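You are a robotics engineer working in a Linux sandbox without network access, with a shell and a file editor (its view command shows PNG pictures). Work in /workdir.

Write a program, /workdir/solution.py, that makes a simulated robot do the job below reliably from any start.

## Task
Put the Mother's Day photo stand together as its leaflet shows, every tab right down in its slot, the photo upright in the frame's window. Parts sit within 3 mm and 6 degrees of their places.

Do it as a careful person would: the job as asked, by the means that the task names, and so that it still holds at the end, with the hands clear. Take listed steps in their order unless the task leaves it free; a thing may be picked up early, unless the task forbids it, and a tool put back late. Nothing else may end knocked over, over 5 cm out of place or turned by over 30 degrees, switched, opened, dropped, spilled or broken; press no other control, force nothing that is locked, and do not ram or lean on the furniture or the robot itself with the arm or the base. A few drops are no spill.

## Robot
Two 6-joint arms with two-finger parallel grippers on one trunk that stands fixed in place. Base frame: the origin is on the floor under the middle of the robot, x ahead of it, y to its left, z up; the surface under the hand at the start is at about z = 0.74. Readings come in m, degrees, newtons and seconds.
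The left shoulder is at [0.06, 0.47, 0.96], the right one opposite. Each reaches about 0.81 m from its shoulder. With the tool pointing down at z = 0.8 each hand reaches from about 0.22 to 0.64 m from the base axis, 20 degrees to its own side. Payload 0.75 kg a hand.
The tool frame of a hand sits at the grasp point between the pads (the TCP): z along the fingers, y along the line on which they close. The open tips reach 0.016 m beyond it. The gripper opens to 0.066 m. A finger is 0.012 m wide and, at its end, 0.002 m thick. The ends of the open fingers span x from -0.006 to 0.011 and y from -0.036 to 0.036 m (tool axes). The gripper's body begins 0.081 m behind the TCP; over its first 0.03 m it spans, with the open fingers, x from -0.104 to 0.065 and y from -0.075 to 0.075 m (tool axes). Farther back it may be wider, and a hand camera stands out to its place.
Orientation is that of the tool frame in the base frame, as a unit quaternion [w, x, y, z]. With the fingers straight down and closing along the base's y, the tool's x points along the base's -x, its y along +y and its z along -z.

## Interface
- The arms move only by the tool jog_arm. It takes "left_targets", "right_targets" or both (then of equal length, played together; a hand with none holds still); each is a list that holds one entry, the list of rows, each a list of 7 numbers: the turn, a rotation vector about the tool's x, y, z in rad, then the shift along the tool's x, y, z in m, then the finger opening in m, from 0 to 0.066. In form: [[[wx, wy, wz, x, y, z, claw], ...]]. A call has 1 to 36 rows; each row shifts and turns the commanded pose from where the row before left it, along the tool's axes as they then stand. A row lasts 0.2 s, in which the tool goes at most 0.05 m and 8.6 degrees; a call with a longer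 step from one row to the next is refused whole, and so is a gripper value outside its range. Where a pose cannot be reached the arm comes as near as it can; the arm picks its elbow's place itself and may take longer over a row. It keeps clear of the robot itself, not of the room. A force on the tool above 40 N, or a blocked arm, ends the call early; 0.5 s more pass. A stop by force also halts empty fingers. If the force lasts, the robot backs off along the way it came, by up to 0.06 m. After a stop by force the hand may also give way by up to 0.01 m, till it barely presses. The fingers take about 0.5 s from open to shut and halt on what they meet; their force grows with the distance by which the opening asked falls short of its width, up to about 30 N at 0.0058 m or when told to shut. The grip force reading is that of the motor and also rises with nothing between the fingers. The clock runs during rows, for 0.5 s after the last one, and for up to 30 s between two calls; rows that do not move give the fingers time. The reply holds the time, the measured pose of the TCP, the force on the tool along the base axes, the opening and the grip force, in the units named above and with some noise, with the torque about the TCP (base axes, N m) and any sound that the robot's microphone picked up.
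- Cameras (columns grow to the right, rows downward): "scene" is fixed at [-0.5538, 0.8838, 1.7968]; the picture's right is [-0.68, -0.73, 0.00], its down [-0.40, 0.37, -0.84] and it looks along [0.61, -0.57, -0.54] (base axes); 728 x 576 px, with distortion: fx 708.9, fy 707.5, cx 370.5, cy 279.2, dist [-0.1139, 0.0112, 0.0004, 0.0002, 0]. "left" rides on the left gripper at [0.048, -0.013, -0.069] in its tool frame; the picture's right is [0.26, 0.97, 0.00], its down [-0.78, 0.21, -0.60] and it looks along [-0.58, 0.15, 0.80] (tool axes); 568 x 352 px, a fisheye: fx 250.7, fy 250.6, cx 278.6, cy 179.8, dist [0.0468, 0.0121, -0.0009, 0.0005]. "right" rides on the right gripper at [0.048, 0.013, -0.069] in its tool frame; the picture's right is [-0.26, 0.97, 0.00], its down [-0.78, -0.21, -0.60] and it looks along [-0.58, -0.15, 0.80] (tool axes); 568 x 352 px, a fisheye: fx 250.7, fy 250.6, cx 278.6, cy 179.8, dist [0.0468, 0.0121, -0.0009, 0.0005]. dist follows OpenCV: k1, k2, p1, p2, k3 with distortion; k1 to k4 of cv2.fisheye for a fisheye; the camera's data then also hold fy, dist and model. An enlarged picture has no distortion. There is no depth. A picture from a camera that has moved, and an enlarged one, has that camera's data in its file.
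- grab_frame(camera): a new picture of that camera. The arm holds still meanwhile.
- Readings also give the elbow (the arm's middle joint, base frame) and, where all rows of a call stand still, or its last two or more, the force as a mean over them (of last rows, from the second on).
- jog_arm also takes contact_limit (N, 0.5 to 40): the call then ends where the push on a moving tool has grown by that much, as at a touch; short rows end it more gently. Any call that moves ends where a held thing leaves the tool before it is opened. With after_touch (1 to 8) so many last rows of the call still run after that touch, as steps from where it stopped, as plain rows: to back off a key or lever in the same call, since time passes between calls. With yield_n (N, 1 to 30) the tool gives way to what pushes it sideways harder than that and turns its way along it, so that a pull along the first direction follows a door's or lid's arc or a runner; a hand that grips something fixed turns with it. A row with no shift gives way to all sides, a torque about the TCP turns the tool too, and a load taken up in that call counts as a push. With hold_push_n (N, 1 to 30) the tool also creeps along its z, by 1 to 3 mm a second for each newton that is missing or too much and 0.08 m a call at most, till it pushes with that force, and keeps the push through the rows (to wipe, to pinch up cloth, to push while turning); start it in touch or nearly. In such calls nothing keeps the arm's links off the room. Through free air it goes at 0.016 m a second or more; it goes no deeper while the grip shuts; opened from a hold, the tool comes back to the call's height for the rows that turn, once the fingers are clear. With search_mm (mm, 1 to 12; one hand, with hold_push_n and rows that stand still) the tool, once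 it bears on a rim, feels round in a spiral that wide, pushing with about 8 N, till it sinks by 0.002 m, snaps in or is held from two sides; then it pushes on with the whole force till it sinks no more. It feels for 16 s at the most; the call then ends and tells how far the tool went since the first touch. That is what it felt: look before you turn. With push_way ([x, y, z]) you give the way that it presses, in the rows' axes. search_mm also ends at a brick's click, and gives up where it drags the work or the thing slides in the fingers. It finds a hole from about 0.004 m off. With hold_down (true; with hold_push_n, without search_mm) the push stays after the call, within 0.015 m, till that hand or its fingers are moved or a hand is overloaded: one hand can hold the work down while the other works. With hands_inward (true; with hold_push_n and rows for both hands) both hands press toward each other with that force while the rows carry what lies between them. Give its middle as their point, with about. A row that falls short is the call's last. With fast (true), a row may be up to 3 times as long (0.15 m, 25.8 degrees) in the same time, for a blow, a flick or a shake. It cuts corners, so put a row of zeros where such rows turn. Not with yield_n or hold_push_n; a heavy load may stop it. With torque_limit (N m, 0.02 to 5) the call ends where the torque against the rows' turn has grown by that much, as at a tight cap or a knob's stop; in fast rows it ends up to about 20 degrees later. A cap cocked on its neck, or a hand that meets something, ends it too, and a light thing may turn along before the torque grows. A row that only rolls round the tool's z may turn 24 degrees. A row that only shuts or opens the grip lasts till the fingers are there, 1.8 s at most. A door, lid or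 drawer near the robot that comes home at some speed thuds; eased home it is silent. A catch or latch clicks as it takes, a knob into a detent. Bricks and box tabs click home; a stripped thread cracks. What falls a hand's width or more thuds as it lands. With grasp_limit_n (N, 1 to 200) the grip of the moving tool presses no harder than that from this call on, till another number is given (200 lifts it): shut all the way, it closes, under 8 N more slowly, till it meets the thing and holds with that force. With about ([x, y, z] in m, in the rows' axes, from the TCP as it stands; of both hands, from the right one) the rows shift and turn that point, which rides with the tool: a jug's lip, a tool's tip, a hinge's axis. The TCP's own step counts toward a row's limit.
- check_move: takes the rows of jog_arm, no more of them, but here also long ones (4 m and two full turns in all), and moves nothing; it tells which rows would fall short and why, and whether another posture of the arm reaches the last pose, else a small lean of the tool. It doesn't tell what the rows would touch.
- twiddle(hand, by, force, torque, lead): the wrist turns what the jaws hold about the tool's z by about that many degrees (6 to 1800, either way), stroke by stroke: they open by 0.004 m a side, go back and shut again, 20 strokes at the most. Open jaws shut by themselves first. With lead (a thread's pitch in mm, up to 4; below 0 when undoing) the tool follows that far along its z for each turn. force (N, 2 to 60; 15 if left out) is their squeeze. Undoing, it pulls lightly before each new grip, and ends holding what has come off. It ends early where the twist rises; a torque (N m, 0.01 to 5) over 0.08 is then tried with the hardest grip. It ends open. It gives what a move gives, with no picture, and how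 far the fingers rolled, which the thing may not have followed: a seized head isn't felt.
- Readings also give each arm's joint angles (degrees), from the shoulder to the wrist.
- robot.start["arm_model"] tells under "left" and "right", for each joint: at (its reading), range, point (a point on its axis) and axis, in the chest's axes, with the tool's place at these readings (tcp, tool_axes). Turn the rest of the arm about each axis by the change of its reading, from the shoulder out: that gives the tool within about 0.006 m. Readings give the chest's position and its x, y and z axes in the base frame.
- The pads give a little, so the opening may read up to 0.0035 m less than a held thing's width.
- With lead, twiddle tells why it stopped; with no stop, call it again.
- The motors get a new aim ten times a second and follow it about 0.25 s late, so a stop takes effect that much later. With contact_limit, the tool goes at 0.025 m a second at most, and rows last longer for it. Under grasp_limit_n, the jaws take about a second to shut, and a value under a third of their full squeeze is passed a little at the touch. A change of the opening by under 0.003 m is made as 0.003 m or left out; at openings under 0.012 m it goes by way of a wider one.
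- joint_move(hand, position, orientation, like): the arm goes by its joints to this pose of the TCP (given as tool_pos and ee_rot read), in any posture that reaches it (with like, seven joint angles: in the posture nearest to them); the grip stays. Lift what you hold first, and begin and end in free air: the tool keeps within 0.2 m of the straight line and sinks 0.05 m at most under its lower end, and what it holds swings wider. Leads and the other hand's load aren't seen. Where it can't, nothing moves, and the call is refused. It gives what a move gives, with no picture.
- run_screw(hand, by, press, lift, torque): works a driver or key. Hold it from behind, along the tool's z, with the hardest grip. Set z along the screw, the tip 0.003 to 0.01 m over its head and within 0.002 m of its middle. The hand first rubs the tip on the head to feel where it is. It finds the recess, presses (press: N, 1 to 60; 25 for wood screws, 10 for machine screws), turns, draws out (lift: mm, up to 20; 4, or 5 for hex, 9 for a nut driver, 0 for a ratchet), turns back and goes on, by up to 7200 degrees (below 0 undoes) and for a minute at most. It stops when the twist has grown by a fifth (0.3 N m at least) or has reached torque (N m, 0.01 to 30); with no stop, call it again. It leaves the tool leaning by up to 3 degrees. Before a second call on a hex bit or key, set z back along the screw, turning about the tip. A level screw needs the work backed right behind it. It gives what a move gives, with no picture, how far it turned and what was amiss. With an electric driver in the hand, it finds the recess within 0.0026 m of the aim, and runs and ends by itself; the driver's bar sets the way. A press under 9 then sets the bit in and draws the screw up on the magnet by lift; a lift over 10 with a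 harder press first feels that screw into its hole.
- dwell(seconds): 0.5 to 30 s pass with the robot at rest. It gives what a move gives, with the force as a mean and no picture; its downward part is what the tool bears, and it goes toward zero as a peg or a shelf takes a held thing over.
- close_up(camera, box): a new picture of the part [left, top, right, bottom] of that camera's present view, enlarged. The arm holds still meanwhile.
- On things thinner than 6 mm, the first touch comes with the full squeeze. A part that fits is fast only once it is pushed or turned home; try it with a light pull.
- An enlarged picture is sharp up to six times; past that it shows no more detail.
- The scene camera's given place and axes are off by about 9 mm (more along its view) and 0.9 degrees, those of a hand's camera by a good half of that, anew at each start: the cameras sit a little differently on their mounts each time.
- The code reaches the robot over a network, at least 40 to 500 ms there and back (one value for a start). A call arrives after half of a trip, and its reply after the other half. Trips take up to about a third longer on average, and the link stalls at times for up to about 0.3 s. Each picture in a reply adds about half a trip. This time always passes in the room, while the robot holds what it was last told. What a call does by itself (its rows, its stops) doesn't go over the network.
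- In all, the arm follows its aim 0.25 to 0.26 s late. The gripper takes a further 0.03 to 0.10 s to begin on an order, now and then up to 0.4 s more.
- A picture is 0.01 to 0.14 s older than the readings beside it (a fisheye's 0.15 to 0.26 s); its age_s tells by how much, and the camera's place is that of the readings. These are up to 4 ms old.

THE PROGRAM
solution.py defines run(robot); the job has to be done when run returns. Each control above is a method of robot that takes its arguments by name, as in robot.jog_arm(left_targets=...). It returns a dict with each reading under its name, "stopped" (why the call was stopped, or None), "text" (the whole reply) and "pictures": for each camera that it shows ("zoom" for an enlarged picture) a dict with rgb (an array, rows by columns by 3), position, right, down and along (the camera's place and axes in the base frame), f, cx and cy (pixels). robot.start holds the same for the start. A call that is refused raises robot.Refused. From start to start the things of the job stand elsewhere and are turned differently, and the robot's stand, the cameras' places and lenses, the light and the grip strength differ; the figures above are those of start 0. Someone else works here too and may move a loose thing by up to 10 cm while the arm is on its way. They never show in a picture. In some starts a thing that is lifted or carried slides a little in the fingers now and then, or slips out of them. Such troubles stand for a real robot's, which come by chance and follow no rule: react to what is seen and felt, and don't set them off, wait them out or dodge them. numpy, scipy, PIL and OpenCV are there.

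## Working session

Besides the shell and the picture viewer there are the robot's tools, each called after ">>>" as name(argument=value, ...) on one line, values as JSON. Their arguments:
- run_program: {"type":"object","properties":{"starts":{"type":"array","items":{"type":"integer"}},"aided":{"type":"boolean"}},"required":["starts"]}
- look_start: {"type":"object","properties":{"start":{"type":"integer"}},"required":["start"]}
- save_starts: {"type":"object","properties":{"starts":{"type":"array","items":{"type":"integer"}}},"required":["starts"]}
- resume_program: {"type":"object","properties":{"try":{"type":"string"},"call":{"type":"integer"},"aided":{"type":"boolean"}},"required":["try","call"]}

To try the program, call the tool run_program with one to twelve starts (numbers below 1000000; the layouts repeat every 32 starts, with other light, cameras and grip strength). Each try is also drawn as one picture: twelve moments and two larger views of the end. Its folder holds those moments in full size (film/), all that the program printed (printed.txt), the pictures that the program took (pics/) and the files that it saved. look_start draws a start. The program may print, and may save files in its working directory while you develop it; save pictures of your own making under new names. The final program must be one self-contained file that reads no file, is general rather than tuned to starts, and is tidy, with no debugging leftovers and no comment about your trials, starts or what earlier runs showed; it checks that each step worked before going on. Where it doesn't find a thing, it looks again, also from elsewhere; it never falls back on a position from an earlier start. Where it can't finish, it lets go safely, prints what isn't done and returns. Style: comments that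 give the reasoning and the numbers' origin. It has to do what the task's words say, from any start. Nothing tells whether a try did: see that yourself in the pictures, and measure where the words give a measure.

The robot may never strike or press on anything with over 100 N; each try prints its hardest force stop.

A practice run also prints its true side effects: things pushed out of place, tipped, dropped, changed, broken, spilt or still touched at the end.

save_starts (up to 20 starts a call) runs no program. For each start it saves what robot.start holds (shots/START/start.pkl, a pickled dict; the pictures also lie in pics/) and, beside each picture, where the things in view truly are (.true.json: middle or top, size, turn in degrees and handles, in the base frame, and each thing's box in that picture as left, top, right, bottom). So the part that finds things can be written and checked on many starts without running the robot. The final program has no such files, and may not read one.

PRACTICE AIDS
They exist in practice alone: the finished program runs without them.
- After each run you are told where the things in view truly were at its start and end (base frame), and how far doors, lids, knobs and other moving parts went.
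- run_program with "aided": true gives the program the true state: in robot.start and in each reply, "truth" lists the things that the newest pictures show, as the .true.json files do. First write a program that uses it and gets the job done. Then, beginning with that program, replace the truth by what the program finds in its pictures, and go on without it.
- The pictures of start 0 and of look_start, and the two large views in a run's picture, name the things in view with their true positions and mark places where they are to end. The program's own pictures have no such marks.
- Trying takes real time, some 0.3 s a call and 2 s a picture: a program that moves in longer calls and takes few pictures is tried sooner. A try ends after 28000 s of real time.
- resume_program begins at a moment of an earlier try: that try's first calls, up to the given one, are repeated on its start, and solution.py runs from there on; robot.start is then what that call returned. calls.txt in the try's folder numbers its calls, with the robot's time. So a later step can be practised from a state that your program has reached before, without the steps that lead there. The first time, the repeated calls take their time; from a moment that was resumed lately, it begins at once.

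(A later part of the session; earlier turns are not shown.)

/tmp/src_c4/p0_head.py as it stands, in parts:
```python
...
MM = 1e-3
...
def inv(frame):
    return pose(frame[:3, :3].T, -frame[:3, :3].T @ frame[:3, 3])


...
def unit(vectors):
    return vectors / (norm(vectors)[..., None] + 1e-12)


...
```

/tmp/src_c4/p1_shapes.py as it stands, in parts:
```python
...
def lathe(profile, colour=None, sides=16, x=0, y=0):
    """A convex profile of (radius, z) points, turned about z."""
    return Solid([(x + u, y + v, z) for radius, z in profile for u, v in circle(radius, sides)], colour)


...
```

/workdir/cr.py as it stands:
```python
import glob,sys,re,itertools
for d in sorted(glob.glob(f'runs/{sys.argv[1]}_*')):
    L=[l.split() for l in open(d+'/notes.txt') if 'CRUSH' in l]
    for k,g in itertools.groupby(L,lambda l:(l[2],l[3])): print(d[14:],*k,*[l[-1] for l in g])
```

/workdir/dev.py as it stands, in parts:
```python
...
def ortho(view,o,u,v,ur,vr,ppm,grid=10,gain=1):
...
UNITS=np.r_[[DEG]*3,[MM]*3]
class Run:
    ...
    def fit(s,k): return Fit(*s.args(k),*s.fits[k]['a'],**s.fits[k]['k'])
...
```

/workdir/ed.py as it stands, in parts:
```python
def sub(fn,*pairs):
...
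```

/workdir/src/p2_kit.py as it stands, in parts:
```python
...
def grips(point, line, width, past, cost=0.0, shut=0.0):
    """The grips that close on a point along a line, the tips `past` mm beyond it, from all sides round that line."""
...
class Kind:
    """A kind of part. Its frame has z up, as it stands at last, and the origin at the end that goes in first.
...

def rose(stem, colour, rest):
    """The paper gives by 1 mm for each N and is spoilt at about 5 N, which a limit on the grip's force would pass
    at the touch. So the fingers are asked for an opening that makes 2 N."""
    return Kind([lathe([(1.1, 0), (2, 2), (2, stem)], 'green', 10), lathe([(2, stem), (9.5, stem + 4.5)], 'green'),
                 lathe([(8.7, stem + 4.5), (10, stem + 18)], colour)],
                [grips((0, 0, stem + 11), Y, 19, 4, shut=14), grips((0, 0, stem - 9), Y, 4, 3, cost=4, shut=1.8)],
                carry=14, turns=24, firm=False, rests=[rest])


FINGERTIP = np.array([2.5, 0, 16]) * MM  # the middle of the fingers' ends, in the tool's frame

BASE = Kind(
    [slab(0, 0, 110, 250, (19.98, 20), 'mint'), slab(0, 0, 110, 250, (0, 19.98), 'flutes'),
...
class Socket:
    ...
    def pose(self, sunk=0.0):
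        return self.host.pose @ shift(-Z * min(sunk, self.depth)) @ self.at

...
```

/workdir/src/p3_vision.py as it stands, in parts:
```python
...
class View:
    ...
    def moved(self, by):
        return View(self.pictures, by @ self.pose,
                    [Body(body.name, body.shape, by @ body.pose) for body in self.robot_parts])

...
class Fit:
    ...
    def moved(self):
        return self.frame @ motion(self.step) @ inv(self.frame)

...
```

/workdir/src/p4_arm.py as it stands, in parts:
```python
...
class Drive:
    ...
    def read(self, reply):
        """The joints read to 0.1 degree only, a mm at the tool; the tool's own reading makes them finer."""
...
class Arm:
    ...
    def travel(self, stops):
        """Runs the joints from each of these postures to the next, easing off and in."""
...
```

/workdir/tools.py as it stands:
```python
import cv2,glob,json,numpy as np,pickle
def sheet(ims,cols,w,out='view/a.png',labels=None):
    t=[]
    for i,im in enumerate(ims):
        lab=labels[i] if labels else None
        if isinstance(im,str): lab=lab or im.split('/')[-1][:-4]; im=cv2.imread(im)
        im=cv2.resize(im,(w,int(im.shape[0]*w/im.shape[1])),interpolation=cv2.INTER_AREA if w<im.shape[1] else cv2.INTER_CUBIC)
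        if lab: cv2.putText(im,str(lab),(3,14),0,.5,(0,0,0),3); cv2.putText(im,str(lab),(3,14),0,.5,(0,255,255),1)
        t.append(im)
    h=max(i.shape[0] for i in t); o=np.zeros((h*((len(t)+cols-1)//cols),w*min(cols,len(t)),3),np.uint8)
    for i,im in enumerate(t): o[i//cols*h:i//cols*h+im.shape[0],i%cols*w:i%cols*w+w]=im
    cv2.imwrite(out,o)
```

```bash
cd /workdir
python3 cr.py 024; python3 v.py 24.13 p114 p117; cat n.sh v.py res.py t2.py ld.py
```

```text
0 S18.9 tall 2.1>18.9/0.1 1.8>19.2/0.9 2.1>19.2/0.5 2.1>19.2/0.1 2.1>19.2/0.0 2.1>19.2/0.0 2.1>19.2/0.1 2.1>19.2/0.1 2.1>19.2/0.0 2.1>19.2/0.0 p80:0.1,p83:19.2/0.0
0 S18.5 second 1.1>18.6/0.4! 1.4>18.6/0.0! 1.4>18.6/0.3 1.8>18.6/0.3 1.8>18.6/0.2 1.8>18.6/0.1 1.8>18.6/0.5 1.8>18.6/0.2 1.8>18.6/0.1 1.8>18.6/0.0 p115:0.1,p119:18.6/0.1
0 S19.3 first 2.7>17.9/1.7 2.7>17.6/1.5 2.7>17.6/1.5 2.4>17.9/1.7 2.7>17.6/2.0 2.7>17.9/1.9 2.7>17.6/1.5 2.7>17.9/1.4 2.7>17.6/0.9 2.7>17.6/0.9 p152:1.3,p156:17.6/1.3
13 S18.5 tall 1.2>18.6/1.2! 1.5>17.4/2.3! 1.2>18.6/1.0 1.5>18.3/0.1! 1.2>18.3/0.1 1.2>18.3/0.0 1.2>18.3/0.1 1.5>18.6/0.4 1.5>18.6/0.5 1.5>18.6/0.3 p79:0.0,p82:18.6/0.1
13 S19.3 second 2.6>17.4/1.5 2.6>17.7/1.7 2.6>17.4/1.2 2.3>17.4/0.9 2.6>17.4/1.3 2.6>17.4/1.6 2.6>17.7/1.7 2.6>20.3/0.0 3.5>17.7/1.4 2.6>17.4/1.6 p114:1.5,p117:17.4/1.8
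13 S18.9 first 1.5>18.6/1.1 1.7>18.8/1.0 2.0>17.4/1.9 2.3>17.4/2.0 2.6>18.6/0.7! 1.7>18.8/0.5 2.0>17.4/1.2 2.3>17.4/1.8 2.3>18.6/1.2! 1.7>18.8/0.6! p148:1.0,p152:18.8/0.7
32 S18.5 tall 2.1>18.2/0.4! 1.3>18.7/1.0! 1.8>19.0/0.1 1.8>19.0/0.1 1.8>19.0/0.0 1.8>19.0/0.0 1.8>19.0/0.1 1.8>19.0/0.0 1.8>19.0/0.1 1.8>19.0/0.1 p82:0.2,p85:19.0/0.0
32 S19.3 second 1.8>19.0/0.6 2.1>19.2/0.8 2.4>17.4/1.4 2.4>17.7/0.8 2.6>17.7/1.2 2.6>17.7/1.4 2.6>17.4/1.2 2.6>17.4/0.9 2.6>17.7/0.7 2.6>17.7/1.7 p117:1.2,p121:17.4/0.7
32 S18.9 first 1.6>18.7/1.1! 1.6>18.7/0.1! 1.3>18.5/0.4 1.6>18.7/0.8 1.8>18.7/0.2 1.3>18.5/0.2 2.4>19.2/0.0 2.6>18.7/0.0 1.8>18.7/0.1 1.6>18.7/0.3 p155:0.0,p159:18.7/0.4
56 S18.5 tall 1.9>18.7/0.0! 1.8>18.7/0.1 1.8>18.9/0.2 1.8>18.9/0.1 1.8>18.9/0.0 1.8>18.9/0.1 1.8>18.9/0.2 1.9>18.9/0.1 1.9>18.9/0.2 1.9>18.9/0.2 p78:0.1,p81:18.9/0.3
56 S19.3 second 1.9>19.2/0.7 2.1>17.5/1.0 3.5>17.7/0.5 2.6>17.7/1.7 2.4>17.7/0.8 2.6>17.7/0.4 2.4>17.7/0.8 2.4>17.5/1.1 2.4>17.7/1.0 2.6>17.7/1.1 p112:1.5,p116:17.7/1.1
56 S18.9 first 1.6>18.7/0.1! 1.8>18.9/0.1 1.8>18.9/0.0 1.9>19.0/0.3 1.9>19.0/0.2 1.9>19.0/0.5 2.1>19.0/0.1 2.1>19.0/0.1 2.1>19.0/0.1 2.1>19.0/0.1 p149:0.2,p152:19.0/0.2
57 S18.5 tall 2.0>18.3/0.3! 1.2>18.6/0.8! 1.5>18.6/0.5 1.7>17.1/1.6 2.0>18.3/0.6! 1.2>18.6/0.6! 1.5>18.6/0.9 1.7>17.1/1.2 1.2>18.3/0.3! 1.2>18.6/0.7! p78:1.3,p81:18.6/0.9
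57 S19.3 second 2.6>20.3/0.1 3.5>20.3/0.1 3.5>17.4/1.1 2.6>20.3/0.0 3.5>20.6/0.0 3.5>17.4/1.4 2.6>20.3/0.2 3.5>17.4/1.4 2.6>17.7/1.7 2.6>17.4/1.3 p113:1.6,p116:17.4/1.4
57 S18.9 first 1.5>18.6/0.7! 1.7>18.8/0.4 2.0>19.1/0.6 2.0>17.4/1.8 2.6>18.6/1.1! 1.7>18.8/0.9! 2.0>19.1/0.6 2.0>17.1/0.9 2.3>17.4/1.7 2.3>18.6/1.3! p148:0.3,p151:18.6/0.8
7 S18.9 tall 2.0>19.1/0.3 2.3>17.1/1.4 2.0>17.1/1.4 2.0>19.4/0.1 2.3>18.6/0.5 1.5>18.8/0.2 1.7>18.8/0.1 2.0>18.6/0.1 1.5>18.6/0.5 1.7>18.8/0.5 p81:0.2,p84:18.6/0.1
7 S18.5 second 1.7>16.5/3.2! 1.2>18.6/0.9 1.5>17.7/1.4! 1.7>17.7/1.9! 1.5>18.0/2.1 1.7>19.4/0.2! 2.6>17.7/1.5! 1.5>17.7/2.0! 1.7>18.6/0.0! 1.5>18.6/0.7 p115:0.3,p118:18.6/0.5
7 S19.3 first 2.6>17.7/1.4 2.6>17.7/1.0 2.6>17.7/1.6 2.6>19.4/0.1 2.3>19.4/0.1 2.3>19.4/0.1 2.3>19.4/0.0 2.3>19.4/0.1 2.3>19.4/0.0 2.3>19.4/0.1 p150:0.1,p153:19.4/0.0
#!/bin/bash
# n.sh RUN START [grep -v pattern]: compact notes
cat /workdir/runs/$(printf %03d $1)_*start$2/notes.txt | grep -vE "${3:-^$}" | sed 's/  */ /g;s/\[ /[/g;s/ \]/]/g;s/\b0\././g;s/array//g'
exec(open('ld.py').read())
import sys
r=Run(sys.argv[1]); ims=[]
for a in sys.argv[2:]:
    ims+=[r.pic(int(a[1:])).rgb[...,::-1].astype(np.uint8)] if a[0]=='p' else r.show(int(a.rstrip('z')),a[-1]=='z')
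c=int(os.environ.get('C',min(len(ims),3))); sheet(ims,c,int(os.environ.get('W',1700))//c)
exec(open('ld.py').read())
import sys
for d in sorted(glob.glob(f'runs/{int(sys.argv[1]):03d}_*')):
    log,fits,moves=pickle.load(open(d+'/log.pkl','rb')); n=0
    for m in moves:
        e=(m['q']-m['path'][-1])/DEG
        if np.abs(e).max()>2.5:
            w=[joint_frames(q)[3][:3,3] for q in m['path']]; n+=1
            if n<4: print(d[5:],m['call'],m['side'],e.round(1),'goal',(m['path'][-1]/DEG).round(),'minrad',round(min(norm(x[:2]) for x in w),3),'min j5',round(m['path'][:,4].min()/DEG))
    odd={l[:40]:(i+1,l[:200]) for i,x in enumerate(log) for l in x[2]['text'].split('\n') if x[0]=='jog_arm' and not l.startswith(('left','right','chest','t:','stop'))}
    print(d[5:],n,'bad of',len(moves),list(odd.values())[:4])
exec(open('ld.py').read())
import sys
NAMES={'little sun hat':['hat'],'matchbox planter':['planter'],'short paper rose':['first short rose','second short rose'],'tall paper rose':['tall rose']}
def desc(p,part):
    out=[]
    for l in p.legs:
        T=l.socket.pose()@l.end.turn@l.grip.tool; out.append(f"{l.arm.side[0]}{np.degrees(np.arccos(-T[2,2])):.0f}/{l.grip.width*1000:.0f}")
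    return f"{part.name.split()[-1][:3]}:{'>'.join(out)}({p.cost:.1f})"
for s in map(int,sys.argv[1:]) if sys.argv[1:] else range(32):
    r=Fake(s); O=origin(s); arms=[Arm(r,h,shift(O)) for h in('left','right')]; P=kit(); by={p.name:p for p in P}; t=truth(s)
    for n,l in NAMES.items():
        for m,u in zip(l,t[n]): by[m].put(truepose(u,by[m].kind,O))
    fixed=BOARD+ROOM+[Body('deck',DECK,shift(-O)),Body('leaflet',LEAFLET,spot(165,0,740))]
    out=[];t0=time.time()
    for p in P[1:]:
        ob=fixed+[q for q in P if q is not p]; pl=Plan(p,stops_for(p,P,ob),arms,ob); out.append(desc(pl,p))
        if os.environ.get("W")==p.name:
            for i in map(int,os.environ["PL"].split()): print("place",i); why(pl,i,int(os.environ.get("N",10)))
        p.put(p.home.seat)
    print(s,O[:2]*1000,' '.join(out),f'{time.time()-t0:.0f}s',flush=True)
import glob
for f in sorted(glob.glob('/workdir/src/p[0-9]*.py'))+['/workdir/dev.py']: exec(compile(open(f).read(),f,'exec'))
```

View /workdir/view/a.png

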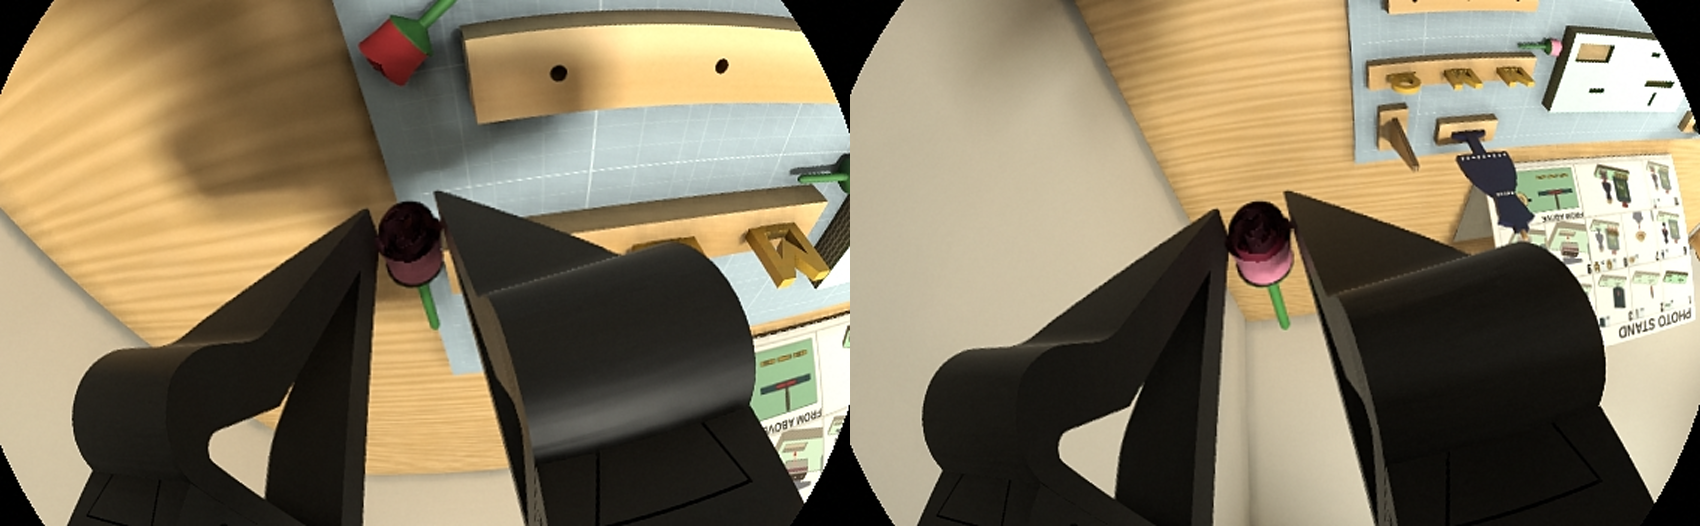

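```bash
cd /workdir && cat dev.py | head -120; ls runs | tail -30 | tr '\n' ' '
```

```text
from tools import *
import time,os
np.set_printoptions(precision=2,suppress=True,linewidth=170)
def loadpic(fn):
    j=json.load(open(fn[:-3]+'json')); j['rgb']=cv2.imread(fn)[...,::-1]; return j
def campose(j): return pose(Rotation.from_matrix(np.c_[j['right'],j['down'],j['along']]).as_matrix(),j['position'])
def picgroups(run):
    out=[]
    for fn in sorted(glob.glob(run+'/pics/*.png'),key=lambda f:int(f.split('/')[-1].split('_')[0])):
        if 'scene' in fn or '/000_' in fn: continue
        if 'zoom' in fn: out[-1][1].append(loadpic(fn))
        else: out.append((fn.split('_')[-1][:-4],[loadpic(fn)]))
    return out
def draw(view,pic,bodies,others=(),fit=None,s=2):
    im=cv2.resize(pic.rgb[...,::-1].astype(np.uint8),None,fx=s,fy=s,interpolation=cv2.INTER_CUBIC)
    if fit is None:
        e=Edges(view,pic,bodies,others,2,3)
        for p in e.start: cv2.circle(im,tuple(((p+.5)*s*16-8).astype(int).tolist()),10,(255,0,255),-1,cv2.LINE_AA,4)
    else:
      for e in fit.edges:
        if e.picture is pic:
            for p,h in zip(e.start+fit.slopes(e)[0][:,None]*e.across,e.hit): cv2.circle(im,tuple(((p+.5)*s*16-8).astype(int).tolist()),12*s,(255,80,0) if h else (0,0,255),-1,cv2.LINE_AA,4)
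    return im
def ortho(view,o,u,v,ur,vr,ppm,grid=10,gain=1):
    a,b=np.meshgrid(np.arange(ur[0]*ppm,ur[1]*ppm)/ppm,np.arange(vr[1]*ppm,vr[0]*ppm,-1)/ppm)
    P=apply(inv(view.pose),(np.array(o)+a[...,None]*np.array(u)+b[...,None]*np.array(v))/1000); out=np.zeros(a.shape+(3,),np.uint8)
    for c in view.pictures:
        p=c.project(P); m=c.shows(p,1); out[m]=((c.sample(p)[...,::-1]/255)**(1/gain)*255)[m]
    if grid:
        ov=out.copy()
        for g in range(-1000,1000,grid):
            cv2.line(ov,(int((g-ur[0])*ppm),0),(int((g-ur[0])*ppm),9999),(255,0,255),1); cv2.line(ov,(0,int((vr[1]-g)*ppm)),(9999,int((vr[1]-g)*ppm)),(255,0,255),1)
        out=cv2.addWeighted(out,.7,ov,.3,0)
        for g in range(-1000,1000,grid):
            for col,w in (((0,0,0),2),((0,255,255),1)):
                cv2.putText(out,str(g),(int((g-ur[0])*ppm)-8,10),0,.35,col,w); cv2.putText(out,str(g),(0,int((vr[1]-g)*ppm)+4),0,.35,col,w)
    return out
def truth(s):
    out={}
    for f in glob.glob(f'/workdir/shots/{s%32}/pics/*.true.json'):
        for t in json.load(open(f))['things']:
            if t['centre'] not in [u['centre'] for u in out.get(t['name'],[])]: out.setdefault(t['name'],[]).append(t)
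    return out
def origin(s): return np.array(truth(s)['pocket frame'][0]['centre'])*[1,1,0]-[.085,.265,0]
def startof(s): return pickle.load(open(f'/workdir/shots/{s}/start.pkl','rb'))
class Fake:
    def __init__(s,n): s.start=startof(n)
def truepose(t,kind,O):
    c=np.array(t['centre'])-O; y=t['yaw']*DEG
    if kind in(SHORT_ROSE,TALL_ROSE): R=rot(Z*(y-np.pi/2))@rot(Y*t['tilt']*DEG)
    elif kind is PLANTER: R=rot(Z*(y+np.pi/2))@rot(Y*t['tilt']*DEG*(t['tilt']>60))
    else: R=np.eye(3)
    return pose(R,c-R@kind.middle)
def why(pl,place,n=12):
    """list IK-feasible entries at a place with the limiting pair"""
    pl.rc=getattr(pl,'rc',None) if hasattr(pl,'rc') else np.stack([pl.reach_costs(a) for a in pl.arms],-1); c=pl.rc[place]; out=[]
    for i in np.argsort(c.ravel())[:n]:
        t,g,a=np.unravel_index(i,c.shape)
        if not np.isfinite(c[t,g,a]): break
        T=pl.tools[place,t,g]; gr=pl.kind.grips[g]; arm=pl.arms[a]; q=arm.true.joints(T)
        m=min((clearance([b],[o]),b.name,o.name) for b in arm.bodies(q,gr.width+.006) for o in pl.obstacles[place]+[Body('part',pl.kind.shape,pl.places[place]@pl.kind.turns[t])])
        out.append(f"  {arm.side[0]} g{g} w{gr.width*1000:.0f} z{T[:3,2]} x{T[:3,0]} c{c[t,g,a]:.1f} {m[0]*1000:.1f} {m[1]}/{m[2]}")
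    print('\n'.join(out))
NAMES={'little sun hat':['hat'],'matchbox planter':['planter'],'short paper rose':['first short rose','second short rose'],'tall paper rose':['tall rose']}
def truekit(s):
    P=kit(); by={p.name:p for p in P}; t=truth(s)
    for n,l in NAMES.items():
        for m,u in zip(l,t[n]): by[m].put(truepose(u,by[m].kind,origin(s)))
    return P
def paint_tones(v,pic,bodies,step=2):
    px=pic.grid(step); paint=v.cast(pic,px,bodies)[1].reshape(px.shape[:2])*pic.shows(px); T=tone(pic.sample(px)); out={}
    for n,i in PAINT.items():
        m=cv2.erode(np.uint8(paint==i),np.ones((3,3)))>0
        if i and m.sum()>5: out[n]=T[m]
    return out
SHAPES=[b.shape for b in BOARD+ROOM+kit()]+[LEAFLET,DECK,FINGER_END,FINGER_ROOT,PALM,FORE_LINK,UPPER_LINK]
UNITS=np.r_[[DEG]*3,[MM]*3]
class Run:
    def __init__(s,n):
        n,_,st=str(n).partition('.'); s.dir=sorted(glob.glob(f'/workdir/runs/{int(n):03d}_*'+('start'+st if st else '')))[0]; s.log,s.fits,s.moves=pickle.load(open(s.dir+'/log.pkl','rb'))
    def pic(s,i,tint=None):
        fs=[f for f in sorted(glob.glob(s.dir+'/pics/*.png'),key=lambda f:int(f.split('/')[-1].split('_')[0]))]
        ids=[k+1 for k,l in enumerate(s.log) if l[2]['pictures']]; f=[fs[len(fs)-len(ids)+ids.index(i)]] if i in ids else []
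        if not f: return None
        d=dict(list(s.log[i-1][2]['pictures'].values())[0]); d['rgb']=cv2.imread(f[0])[...,::-1]; p=Picture(d); p.id=i
        if tint is not None: p.tint=tint
        return p
    def args(s,k):
        f=s.fits[k]; B=lambda l:[Body(n,SHAPES[i],T) for n,i,T in l]
        views=[View([p for p in (s.pic(*x) for x in ps) if p],T,B(rp)) for ps,T,rp in f['views']]
        return views,B(f['targets']),B(f['others']),f['frame'],f['prior']
    def fit(s,k): return Fit(*s.args(k),*s.fits[k]['a'],**s.fits[k]['k'])
    def show(s,k,zoom=False):
        f=s.fit(k); print(k,round(f.share,2),f.count,f.step/UNITS)
        return [draw(v,p,None,fit=f) for v in f.views for p in v.pictures if not(zoom and p.model)]
def loadstate(fn,robot=None):
    sh=[robot]+SHAPES+BOARD+ROOM+[p.kind for p in kit()]
    class U(pickle.Unpickler):
        def persistent_load(s,i): return globals()[i] if isinstance(i,str) else sh[i]
    return U(open(fn,'rb')).load()
def worst(bodies,obst): return sorted((round(clearance([b],[o],.05)*1000,1),b.name,o.name) for b in bodies for o in obst)[:3]
def partortho(r,k,vi,o,u,v,ur,vr,ppm,grid=5,gain=1.5):
    f=r.fit(k); w=f.views[vi].moved(inv(f.moved@f.targets[0].pose)); return ortho(w,o,u,v,ur,vr,ppm,grid,gain)
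def survey_views(r):
    """views of the first looks of a run, at their fitted poses, and the truth seen then"""
    out={}
    for f in r.fits:
        if f['targets'][0][0]=='mat' and f['call']>0:
            ps,T,rp=f['views'][0]
            if ps[0][0] not in out and len(out)==18: break
            out[ps[0][0]]=(ps[0],inv(f['frame']@motion(f['step'])@inv(f['frame']))@T,rp,f)
    V=[View([r.pic(*p)],T,[Body(n,SHAPES[i],B) for n,i,B in rp]) for p,T,rp,f in out.values()]
    tr={}
    for i in out:
        for t in r.log[i-1][2].get('truth') or []:
            tr[t['name']]=[u for u in tr.get(t['name'],[]) if norm(np.subtract(t['centre'],u['centre']))>.012]+[t]
    room=[Body(n,SHAPES[i],B) for n,i,B in list(out.values())[-1][3]['others'] if n in('table','wall','deck','leaflet')]
    return V,tr,room
021_start14 021_start2 021_start20 021_start24 021_start25 021_start28 021_start6 021_start7 022_start0 022_start13 022_start24 022_start25 022_start32 022_start39 022_start56 022_start57 022_start6 022_start7 023_start0 023_start13 023_start32 023_start56 023_start57 023_start7 024_start0 024_start13 024_start32 024_start56 024_start57 024_start7 
```

```bash
cd /workdir && for d in runs/020_*; do echo $d; grep -E "fit[0-9]+ .*rose" $d/notes.txt | awk '{print $1,$2,$3,$(NF-9),$(NF-8),$(NF-7),$(NF-6)}' | sed 's/\[ *[-0-9.]* *$//' | tr '\n' ';' | cut -c1-900; echo; done
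```

```text
runs/020_start16
[126] fit169 first 0.78 80 ;[263] fit234 first rose 0.70 60 ;

runs/020_start2
[108] fit164 first rose 0.84 76 ;[127] fit178 first 0.83 59 ;[151] fit204 first 0.75 79 ;[170] fit230 first 0.45 83 ;[243] fit286 first 0.51 37 ;

runs/020_start23
[140] fit178 first 0.73 70 ;

runs/020_start3
[170] fit242 first 0.81 62 ;[189] fit256 first rose 0.65 66 ;[702] fit522 first short rose 0.00 0;

runs/020_start7
[101] fit164 first 0.80 79 ;[495] fit430 first 0.60 78 ;[578] fit478 first 0.55 84 ;

runs/020_start9
[163] fit186 first 0.83 76 ;[183] fit220 first rose 0.53 45 ;[196] fit238 first rose 0.82 71 ;[211] fit245 first rose 0.77 190 ;[217] fit250 first short rose 0.73 71;[223] fit255 first short rose 0.81 86;[238] fit273 second rose 0.89 76 ;[263] fit283 second 0.78 79 ;[279] fit290 second rose 0.58 236 ;[284] fit295 second short rose 0.57 93;[290] fit300 second short rose 0.54 136;[303] fit305 second rose 0.41 408 ;
```

```bash
cd /workdir && ./n.sh 20 9 ' cam ' | sed -n '/^\[19[0-9]\]/,/^\[31[0-9]\]/p' | cut -c1-130; C=4 python3 v.py 20.9 245z 290z 250z 300z 295z
```

```text
[193] fit224 base .87 526 [-. . .42 -.31 -.16 .]
[193] fit225 part .60 608 [-1.64 2.29 -3.16 .41 .29 .87]
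[193] fit226 part .60 652 [.37 1.62 -.05 .47 -.36 .12]
[193] sighting pink [-101.19 -157.02 757.96] 3 .60 652 1.85
[193] fit227 part .63 652 [.84 .97 -.73 -.31 -.91 .86]
[193] fit228 part .60 662 [-.33 .75 .51 .29 .24 -.11]
[193] sighting pink [-101.1 -157.05 758.01] 3 .60 662 1.86
[193] fit229 part .00 21 [-.04 .12 -. -.04 .02 -.01]
[193] fit230 part .00 23 [-.05 .04 . -.03 .01 -.01]
[193] sighting pink [-250.68 -90.99 749.74] 1 .00 23 .00
[193] fit231 part .12 17 [.22 .07 -.02 -.1 .02 -.06]
[193] fit232 part .12 17 [-.02 . -. -.02 -.01 -.02]
[193] sighting pink [-242.56 -80.48 752.21] 1 .12 17 .00
[193] fit233 part .94 189 [.02 -.49 -1.25 -.51 .17 .24]
[193] fit234 part .94 190 [.08 -.08 -.23 -. -.01 .01]
[193] sighting red [-60.94 -173.23 755.13] 1 .94 190 1.31
[193] fit235 part .94 202 [-4.16 .45 .53 .74 .56 .34]
[193] fit236 part .95 201 [-.65 .02 .1 -. .29 .01]
[193] sighting red [-61.06 -173.28 755.31] 1 .95 201 1.19
[193] PLAN first short rose 1.53 [('right', .019, ([.92, . , -.38]))]
[196] fit238 first short rose .82 71 [-.01 .01 1.65 .44 .73 -.]
[199] pick [.02 -. .17 .34 .06 .13]
[200] shut 14.80 19.00 2.00
[211] views [-. 142. 105.] [-121. 120. 43.]
[211] fit241 base .86 495 [-. -. -.01 .55 -1. .]
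[211] fit242 planter .73 587 [-.12 -.04 .01 -.65 .82 -.22]
[211] fit243 planter .92 143 [-. . -. .05 .06 -.1]
[211] fit244 planter .98 217 [-.02 .02 .02 .71 .85 .19]
[211] fit245 first short rose .77 190 [.26 -3.87 -.62 -.03 -.57 -1.07]
[211] seen True [.49 -3.69 -.03 .91 -.01 12.66]
[213] near [.7 .05 4.16] peck [.01 .12 -.11 .16 -.73 -2.53] [-2.3 -3.1 2.2]
[214] sink [.32 -.08 .06 .5 .47 -3.84] [-1.4 -1.2 2.6]
[215] sink [-.09 .05 -.05 .7 -.7 -7.37] [-3.1 -3.2 2.1]
[217] views [-121. 121. 43.]
[217] fit247 base .97 297 [-. -. .12 -.1 1.76 .]
[217] fit248 planter .97 349 [.24 .01 .26 -.01 .17 -.02]
[217] fit249 planter .98 244 [-. . . .01 .03 -.04]
[217] fit250 first short rose .73 71 [-.53 .55 1.07 .08 .12 1.01]
[217] seen True [.69 .88 -.43 .91 -1.39 -7.9]
[218] sink [.15 -.3 .01 1.81 -1.08 -15.27] [-1.6 -1.9 1.7]
[218] IN first short rose 1
[223] views [-121. 119. 43.]
[223] fit252 base .98 248 [-. -. -. -.01 -.12 .]
[223] fit253 planter .97 343 [-.03 .05 -.74 .06 .29 .03]
[223] fit254 planter .97 255 [-. . . .01 .04 -.05]
[223] fit255 first short rose .81 86 [-.72 .67 . .05 -.01 1.52]
[223] seen True [-.68 .63 .74 -.22 -.18 -20.51]
[223] DONE first short rose None
[223] checkpoint 72.12
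[234] fit259 base .98 187 [-. -. -.42 .06 -.65 .]
[234] fit260 part .69 575 [1.89 .39 1. .33 -.62 1.4]
[234] fit261 part .71 512 [.06 .08 -.71 -.04 -. .03]
[234] sighting pink [-229.75 -87.92 765.27] 3 .71 512 1.42
[234] fit262 part .72 546 [.74 -.79 -3.2 -1.1 -1.02 -.25]
[234] fit263 part .72 548 [.06 -.14 -.82 -.05 .03 -.01]
[234] sighting pink [-229.78 -87.91 765.29] 3 .72 548 1.39
[234] fit264 part .00 0 [. . . . . .]
[234] fit265 part .00 0 [. . . . . .]
[234] sighting pink [-22.47 344.79 755.94] 1 .00 0 .04
[234] fit266 part .00 0 [. . . . . .]
[234] fit267 part .00 0 [. . . . . .]
[234] sighting pink [-18.95 348.66 756.88] 1 .00 0 .04
[234] fit268 part .26 57 [-.51 -3.07 -.23 2.34 -.51 -.13]
[234] fit269 part .27 51 [-.21 -.39 -.03 .34 -.15 -.06]
[234] sighting pink [137.42 -77.7 775.32] 1 .27 51 .35
[234] fit270 part .25 55 [-.35 -3.1 -.12 2.35 -.43 .03]
[234] fit271 part .28 50 [-.21 -.59 -.04 .45 -.15 -.03]
[234] sighting pink [157.32 -74.93 769.82] 1 .28 50 .36
[234] PLAN second short rose 5.71 [('right', .019, ([.92, . , .38])), ('right', .019, ([.97, . , -.26]))]
[238] fit273 second short rose .89 76 [-.06 .32 -.18 .42 -.5 -.]
[241] pick [.07 -.03 -.09 -1.54 .58 -.43]
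[242] shut 14.60 19.00 3.10
[260] fit277 base .96 603 [-. . .15 .06 .16 .]
[260] fit278 part .68 659 [-.5 .67 5.3 -.75 .45 .55]
[260] fit279 part .68 640 [.12 -.12 -.27 .02 -.12 .02]
[260] sighting pink [-143.66 -57.33 758.08] 3 .68 640 1.71
[260] fit280 part .69 644 [-.55 1.29 -.36 -.7 .05 .56]
[260] fit281 part .66 647 [-.11 -.07 .5 -.03 .1 .01]
[260] sighting pink [-143.65 -57.25 758.12] 3 .66 647 1.76
[260] PLAN second short rose 1.52 [('right', .019, ([.97, . , -.26]))]
[263] fit283 second short rose .78 79 [.01 -.01 -.26 .51 .34 -.]
[266] pick [.03 -.14 -.12 .33 .15 -.58]
[267] shut 14.60 19.00 2.90
[279] views [-80. 123. 90.] [-129. -9. 104.]
[279] fit286 base .88 622 [-. -. .13 -.19 .34 .]
[279] fit287 planter .85 564 [.34 1.03 .42 .67 -1.16 -.73]
[279] fit288 planter .94 151 [-. -.01 -. -.33 .15 -.03]
[279] fit289 planter .98 173 [-. . . .13 .17 -.04]
[279] fit290 second short rose .58 236 [.26 -.92 -1. .37 -.26 .28]
[279] seen True [.07 -2.17 -.42 -1.14 1.16 11.79]
[281] near [-.35 .64 3.86] peck [.34 -.3 -.25 2.58 .35 -.8] [-.3 -.3 2.5]
[282] sink [.08 .12 -. 2.33 -.04 -4.37] [-4.5 -1.7 1.6]
[284] views [-130. -8. 105.]
[284] fit292 base .98 309 [. . -.23 -.28 -.27 -.]
[284] fit293 planter .96 250 [-.17 2.19 .12 .36 -.17 .46]
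[284] fit294 planter .97 143 [-. . . .04 .11 -.15]
[284] fit295 second short rose .57 93 [-.12 -.27 .39 2.96 -.04 .29]
[284] seen True [.58 -1.74 .13 1.46 . -7.75]
[285] sink [-.12 -.18 .48 .63 -.11 -17.85] [-4.6 -1.1 2.6]
[285] IN second short rose 1
[290] views [-131. -8. 104.]
[290] fit297 base .96 329 [. . .05 .04 -.05 -.]
[290] fit298 planter .96 257 [-.1 -2.89 -.01 -.39 -.08 -.29]
[290] fit299 planter .97 148 [. . -. .01 .03 -.05]
[290] fit300 second short rose .54 136 [-1.59 2.9 .1 .09 -.23 -1.18]
[290] seen False [.13 2.89 -.05 .57 .14 -21.75]
[303] fit304 base .78 855 [. -. .13 .02 .43 .]
[303] fit305 second short rose .41 408 [.16 1.13 -.01 -1.59 .56 2.78]
[348] TROUBLE the second short rose is nowhere to be seen
[402] TROUBLE the second short rose is nowhere to be seen
[452] TROUBLE the second short rose is nowhere to be seen
[504] TROUBLE the second short rose is nowhere to be seen
[559] TROUBLE the second short rose is nowhere to be seen
[610] TROUBLE the second short rose is nowhere to be seen
[662] TROUBLE the second short rose is nowhere to be seen
[709] TROUBLE the second short rose is nowhere to be seen
[756] fit468 part .00 2 [. . . . . .]
[756] fit469 part .00 2 [. . . . . .]
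[756] sighting pink [183.64 -135.25 782.96] 1 .00 2 .35
[756] fit470 part .00 1 [. . . . . .]
[756] fit471 part .00 1 [. . . . . .]
[756] sighting pink [182.34 -131.36 786.65] 1 .00 1 .35
[756] TROUBLE the second short rose is nowhere to be seen
[806] fit490 part .00 2 [. . . . . .]
[806] fit491 part .00 2 [. . . . . .]
[806] sighting pink [184.16 -137.22 781.99] 1 .00 2 .20
[806] fit492 part .00 3 [. . . . . .]
[806] fit493 part .00 3 [. . . . . .]
[806] sighting pink [186.56 -135.73 789.42] 1 .00 3 .20
[806] TROUBLE the second short rose is nowhere to be seen
[806] DONE second short rose the second short rose is nowhere to be seen
[806] checkpoint 133.10
245 0.77 190 [ 0.26 -3.87 -0.62 -0.03 -0.57 -1.07]
290 0.58 236 [ 0.26 -0.92 -1.    0.37 -0.26  0.28]
250 0.73 71 [-0.53  0.55  1.07  0.08  0.12  1.01]
300 0.54 136 [-1.59  2.9   0.1   0.09 -0.23 -1.18]
295 0.57 93 [-0.12 -0.27  0.39  2.96 -0.04  0.29]
```

View /workdir/view/a.png

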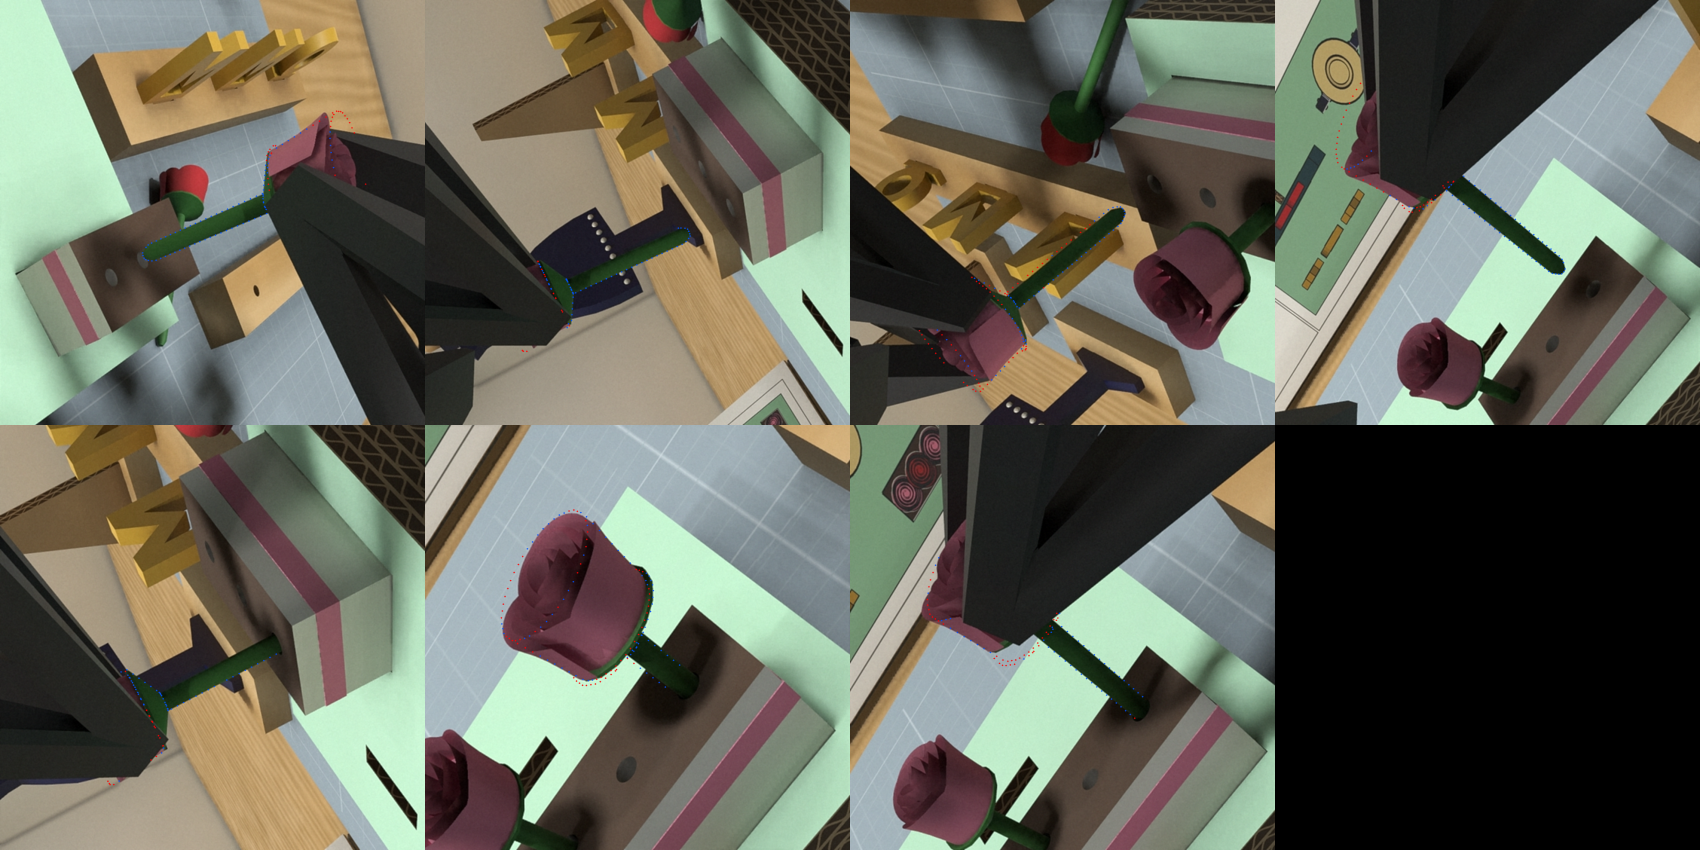

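```bash
cd /workdir && cat > a.py <<'E'
exec(open('ld.py').read())
r=Run('20.9'); ims=[]
for k in (226,261,279):
    f=r.fit(k); T=f.moved@f.targets[0].pose
    for v in f.views:
        w=v.moved(inv(T)); d=unit(w.pose[:3,3]-Z*.04)
        if abs(d[2])<.6:
            u=unit(np.cross(Z,d)); ims.append(ortho(w,(0,0,0),u,Z,(-15,15),(25,58),14,5,1.8)); print(k,d)
sheet(ims,4,420)
E
python3 a.py
```

```text
226 [-0.99 -0.13  0.03]
226 [-0.66 -0.74  0.12]
261 [ 0.   -0.8  -0.59]
279 [-0.98  0.17  0.11]
279 [-0.79 -0.41 -0.47]
279 [-0.79 -0.53  0.31]
```

View /workdir/view/a.png

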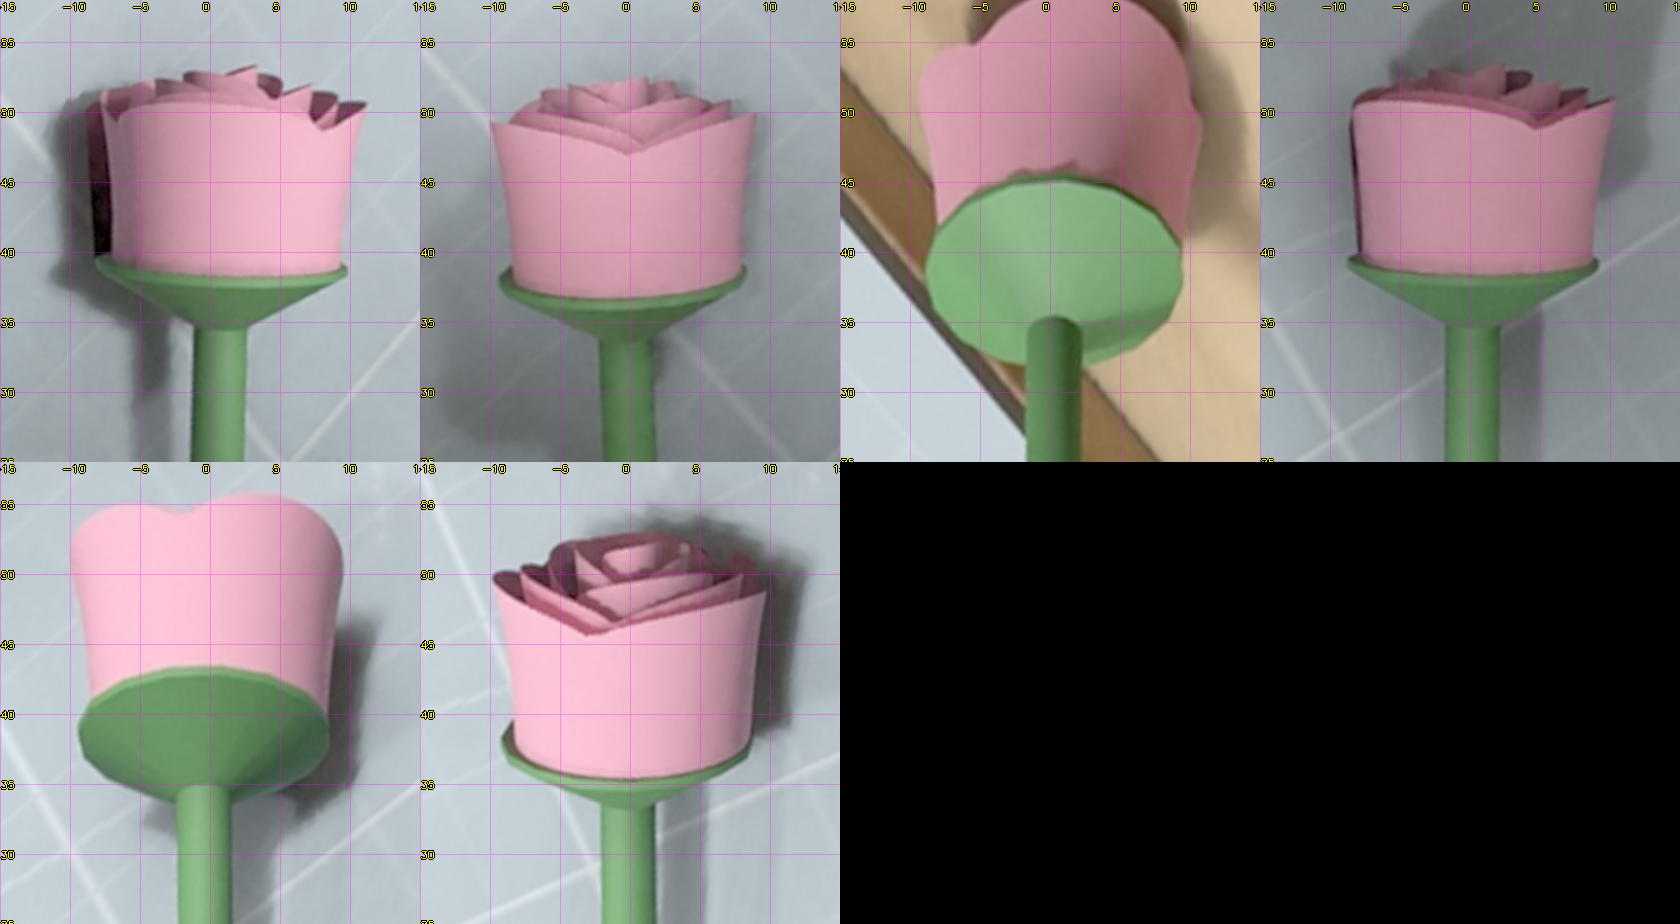

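```bash
cd /workdir && cat > a.py <<'E'
from ed import sub
sub('p2', ('def rose(stem, colour, rest):', 'FINGERTIP = np'), '''def rose(stem, colour, rest):
    """It is taken by the bloom, since on the thin stem the fingers would come with their full squeeze."""
    kind = Kind([lathe([(1.1, 0), (2, 2), (2, stem)], 'green', 10),
                 lathe([(2, stem), (9, stem + 4), (9, stem + 4.6)], 'green'),
                 lathe([(8.2, stem + 4.6), (9.4, stem + 16), (3.5, stem + 18)], colour)],
                [grips((0, 0, stem + 11), Y, 18.5, 4, shut=19.3)], carry=14, turns=24, firm=False, rests=[rest])
    marks = kind.shape.marks
    kind.shape.marks = marks[marks[:, 0, 2] < (stem + 15.5) * MM]  # the petals' rim is too wavy to go by
    return kind


FINGERTIP = np''')
E
python3 a.py; cat ed.py; grep -n "FINGERTIP = " src/p2_kit.py; cat > a.py <<'E'
exec(open('ld.py').read())
r=Run('20.9')
for k in (226,261,279,238,245,250,255,273,283,290,295,300,305,220):
    f=r.fit(k); print(k,round(r.fits[k]['share'],2),round(f.share,2),f.count,f.step/UNITS, r.fits[k]['step']/UNITS)
E
python3 a.py
```

```text
def sub(fn,*pairs):
    fn=fn if '.' in fn else __import__('glob').glob(f'/workdir/src/{fn}*.py')[0]; s=open(fn).read()
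    for a,b in zip(pairs[::2],pairs[1::2]):
        if isinstance(a,tuple):
            i=s.index(a[0]); j=s.index(a[1],i+1) if a[1] else len(s); s=s[:i]+b+s[j:]
        else:
            assert a in s,(fn,a); s=s.replace(a,b)
    open(fn,'w').write(s)
103:FINGERTIP = npFINGERTIP = np.array([2.5, 0, 16]) * MM  # the middle of the fingers' ends, in the tool's frame
226 0.6 0.7 593 [ 1.44 -1.82  0.41 -1.02 -0.85  0.45] [ 0.37  1.62 -0.05  0.47 -0.36  0.12]
261 0.71 0.78 482 [ 0.35 -0.41  0.82 -0.4  -0.18  0.18] [ 0.06  0.08 -0.71 -0.04 -0.    0.03]
279 0.68 0.81 578 [ 0.4  -1.05 -0.12 -0.53 -0.26  0.03] [ 0.12 -0.12 -0.27  0.02 -0.12  0.02]
238 0.82 0.86 64 [-0.01  0.01  1.02  0.28  0.62 -0.  ] [-0.01  0.01  1.65  0.44  0.73 -0.  ]
245 0.77 0.81 190 [ 0.35 -4.17 -0.84  0.03 -0.47 -1.2 ] [ 0.26 -3.87 -0.62 -0.03 -0.57 -1.07]
250 0.73 0.73 86 [-0.17  0.27  0.35  0.02  0.06  1.12] [-0.53  0.55  1.07  0.08  0.12  1.01]
255 0.81 0.86 83 [-1.33 -0.79  0.    0.2   0.12  1.68] [-0.72  0.67  0.    0.05 -0.01  1.52]
273 0.89 0.97 71 [-0.05  0.26 -0.15  0.44 -0.65 -0.  ] [-0.06  0.32 -0.18  0.42 -0.5  -0.  ]
283 0.78 0.93 72 [ 0.   -0.   -0.07  0.45  0.32 -0.  ] [ 0.01 -0.01 -0.26  0.51  0.34 -0.  ]
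290 0.58 0.6 199 [ 0.23 -0.72 -0.86  0.35 -0.33  0.4 ] [ 0.26 -0.92 -1.    0.37 -0.26  0.28]
295 0.57 0.61 67 [ 0.08 -0.5  -0.31 -0.54 -0.24 -0.65] [-0.12 -0.27  0.39  2.96 -0.04  0.29]
300 0.54 0.77 98 [-0.57  0.13  0.03  0.02 -0.1   0.96] [-1.59  2.9   0.1   0.09 -0.23 -1.18]
305 0.41 0.61 244 [-0.66  0.77  0.04 -1.57  0.27  2.28] [ 0.16  1.13 -0.01 -1.59  0.56  2.78]
220 0.53 0.8 20 [-0.    0.   -0.07 -0.99  1.59 -0.  ] [-0.02  0.01 -0.7   2.36 -1.31  0.  ]
```

```bash
cd /workdir && sed -i 's/FINGERTIP = npFINGERTIP/FINGERTIP/' src/p2_kit.py; C=3 python3 v.py 20.9 290z 305z
```

```text
290 0.6 199 [ 0.23 -0.72 -0.86  0.35 -0.33  0.4 ]
305 0.61 244 [-0.66  0.77  0.04 -1.57  0.27  2.28]
```

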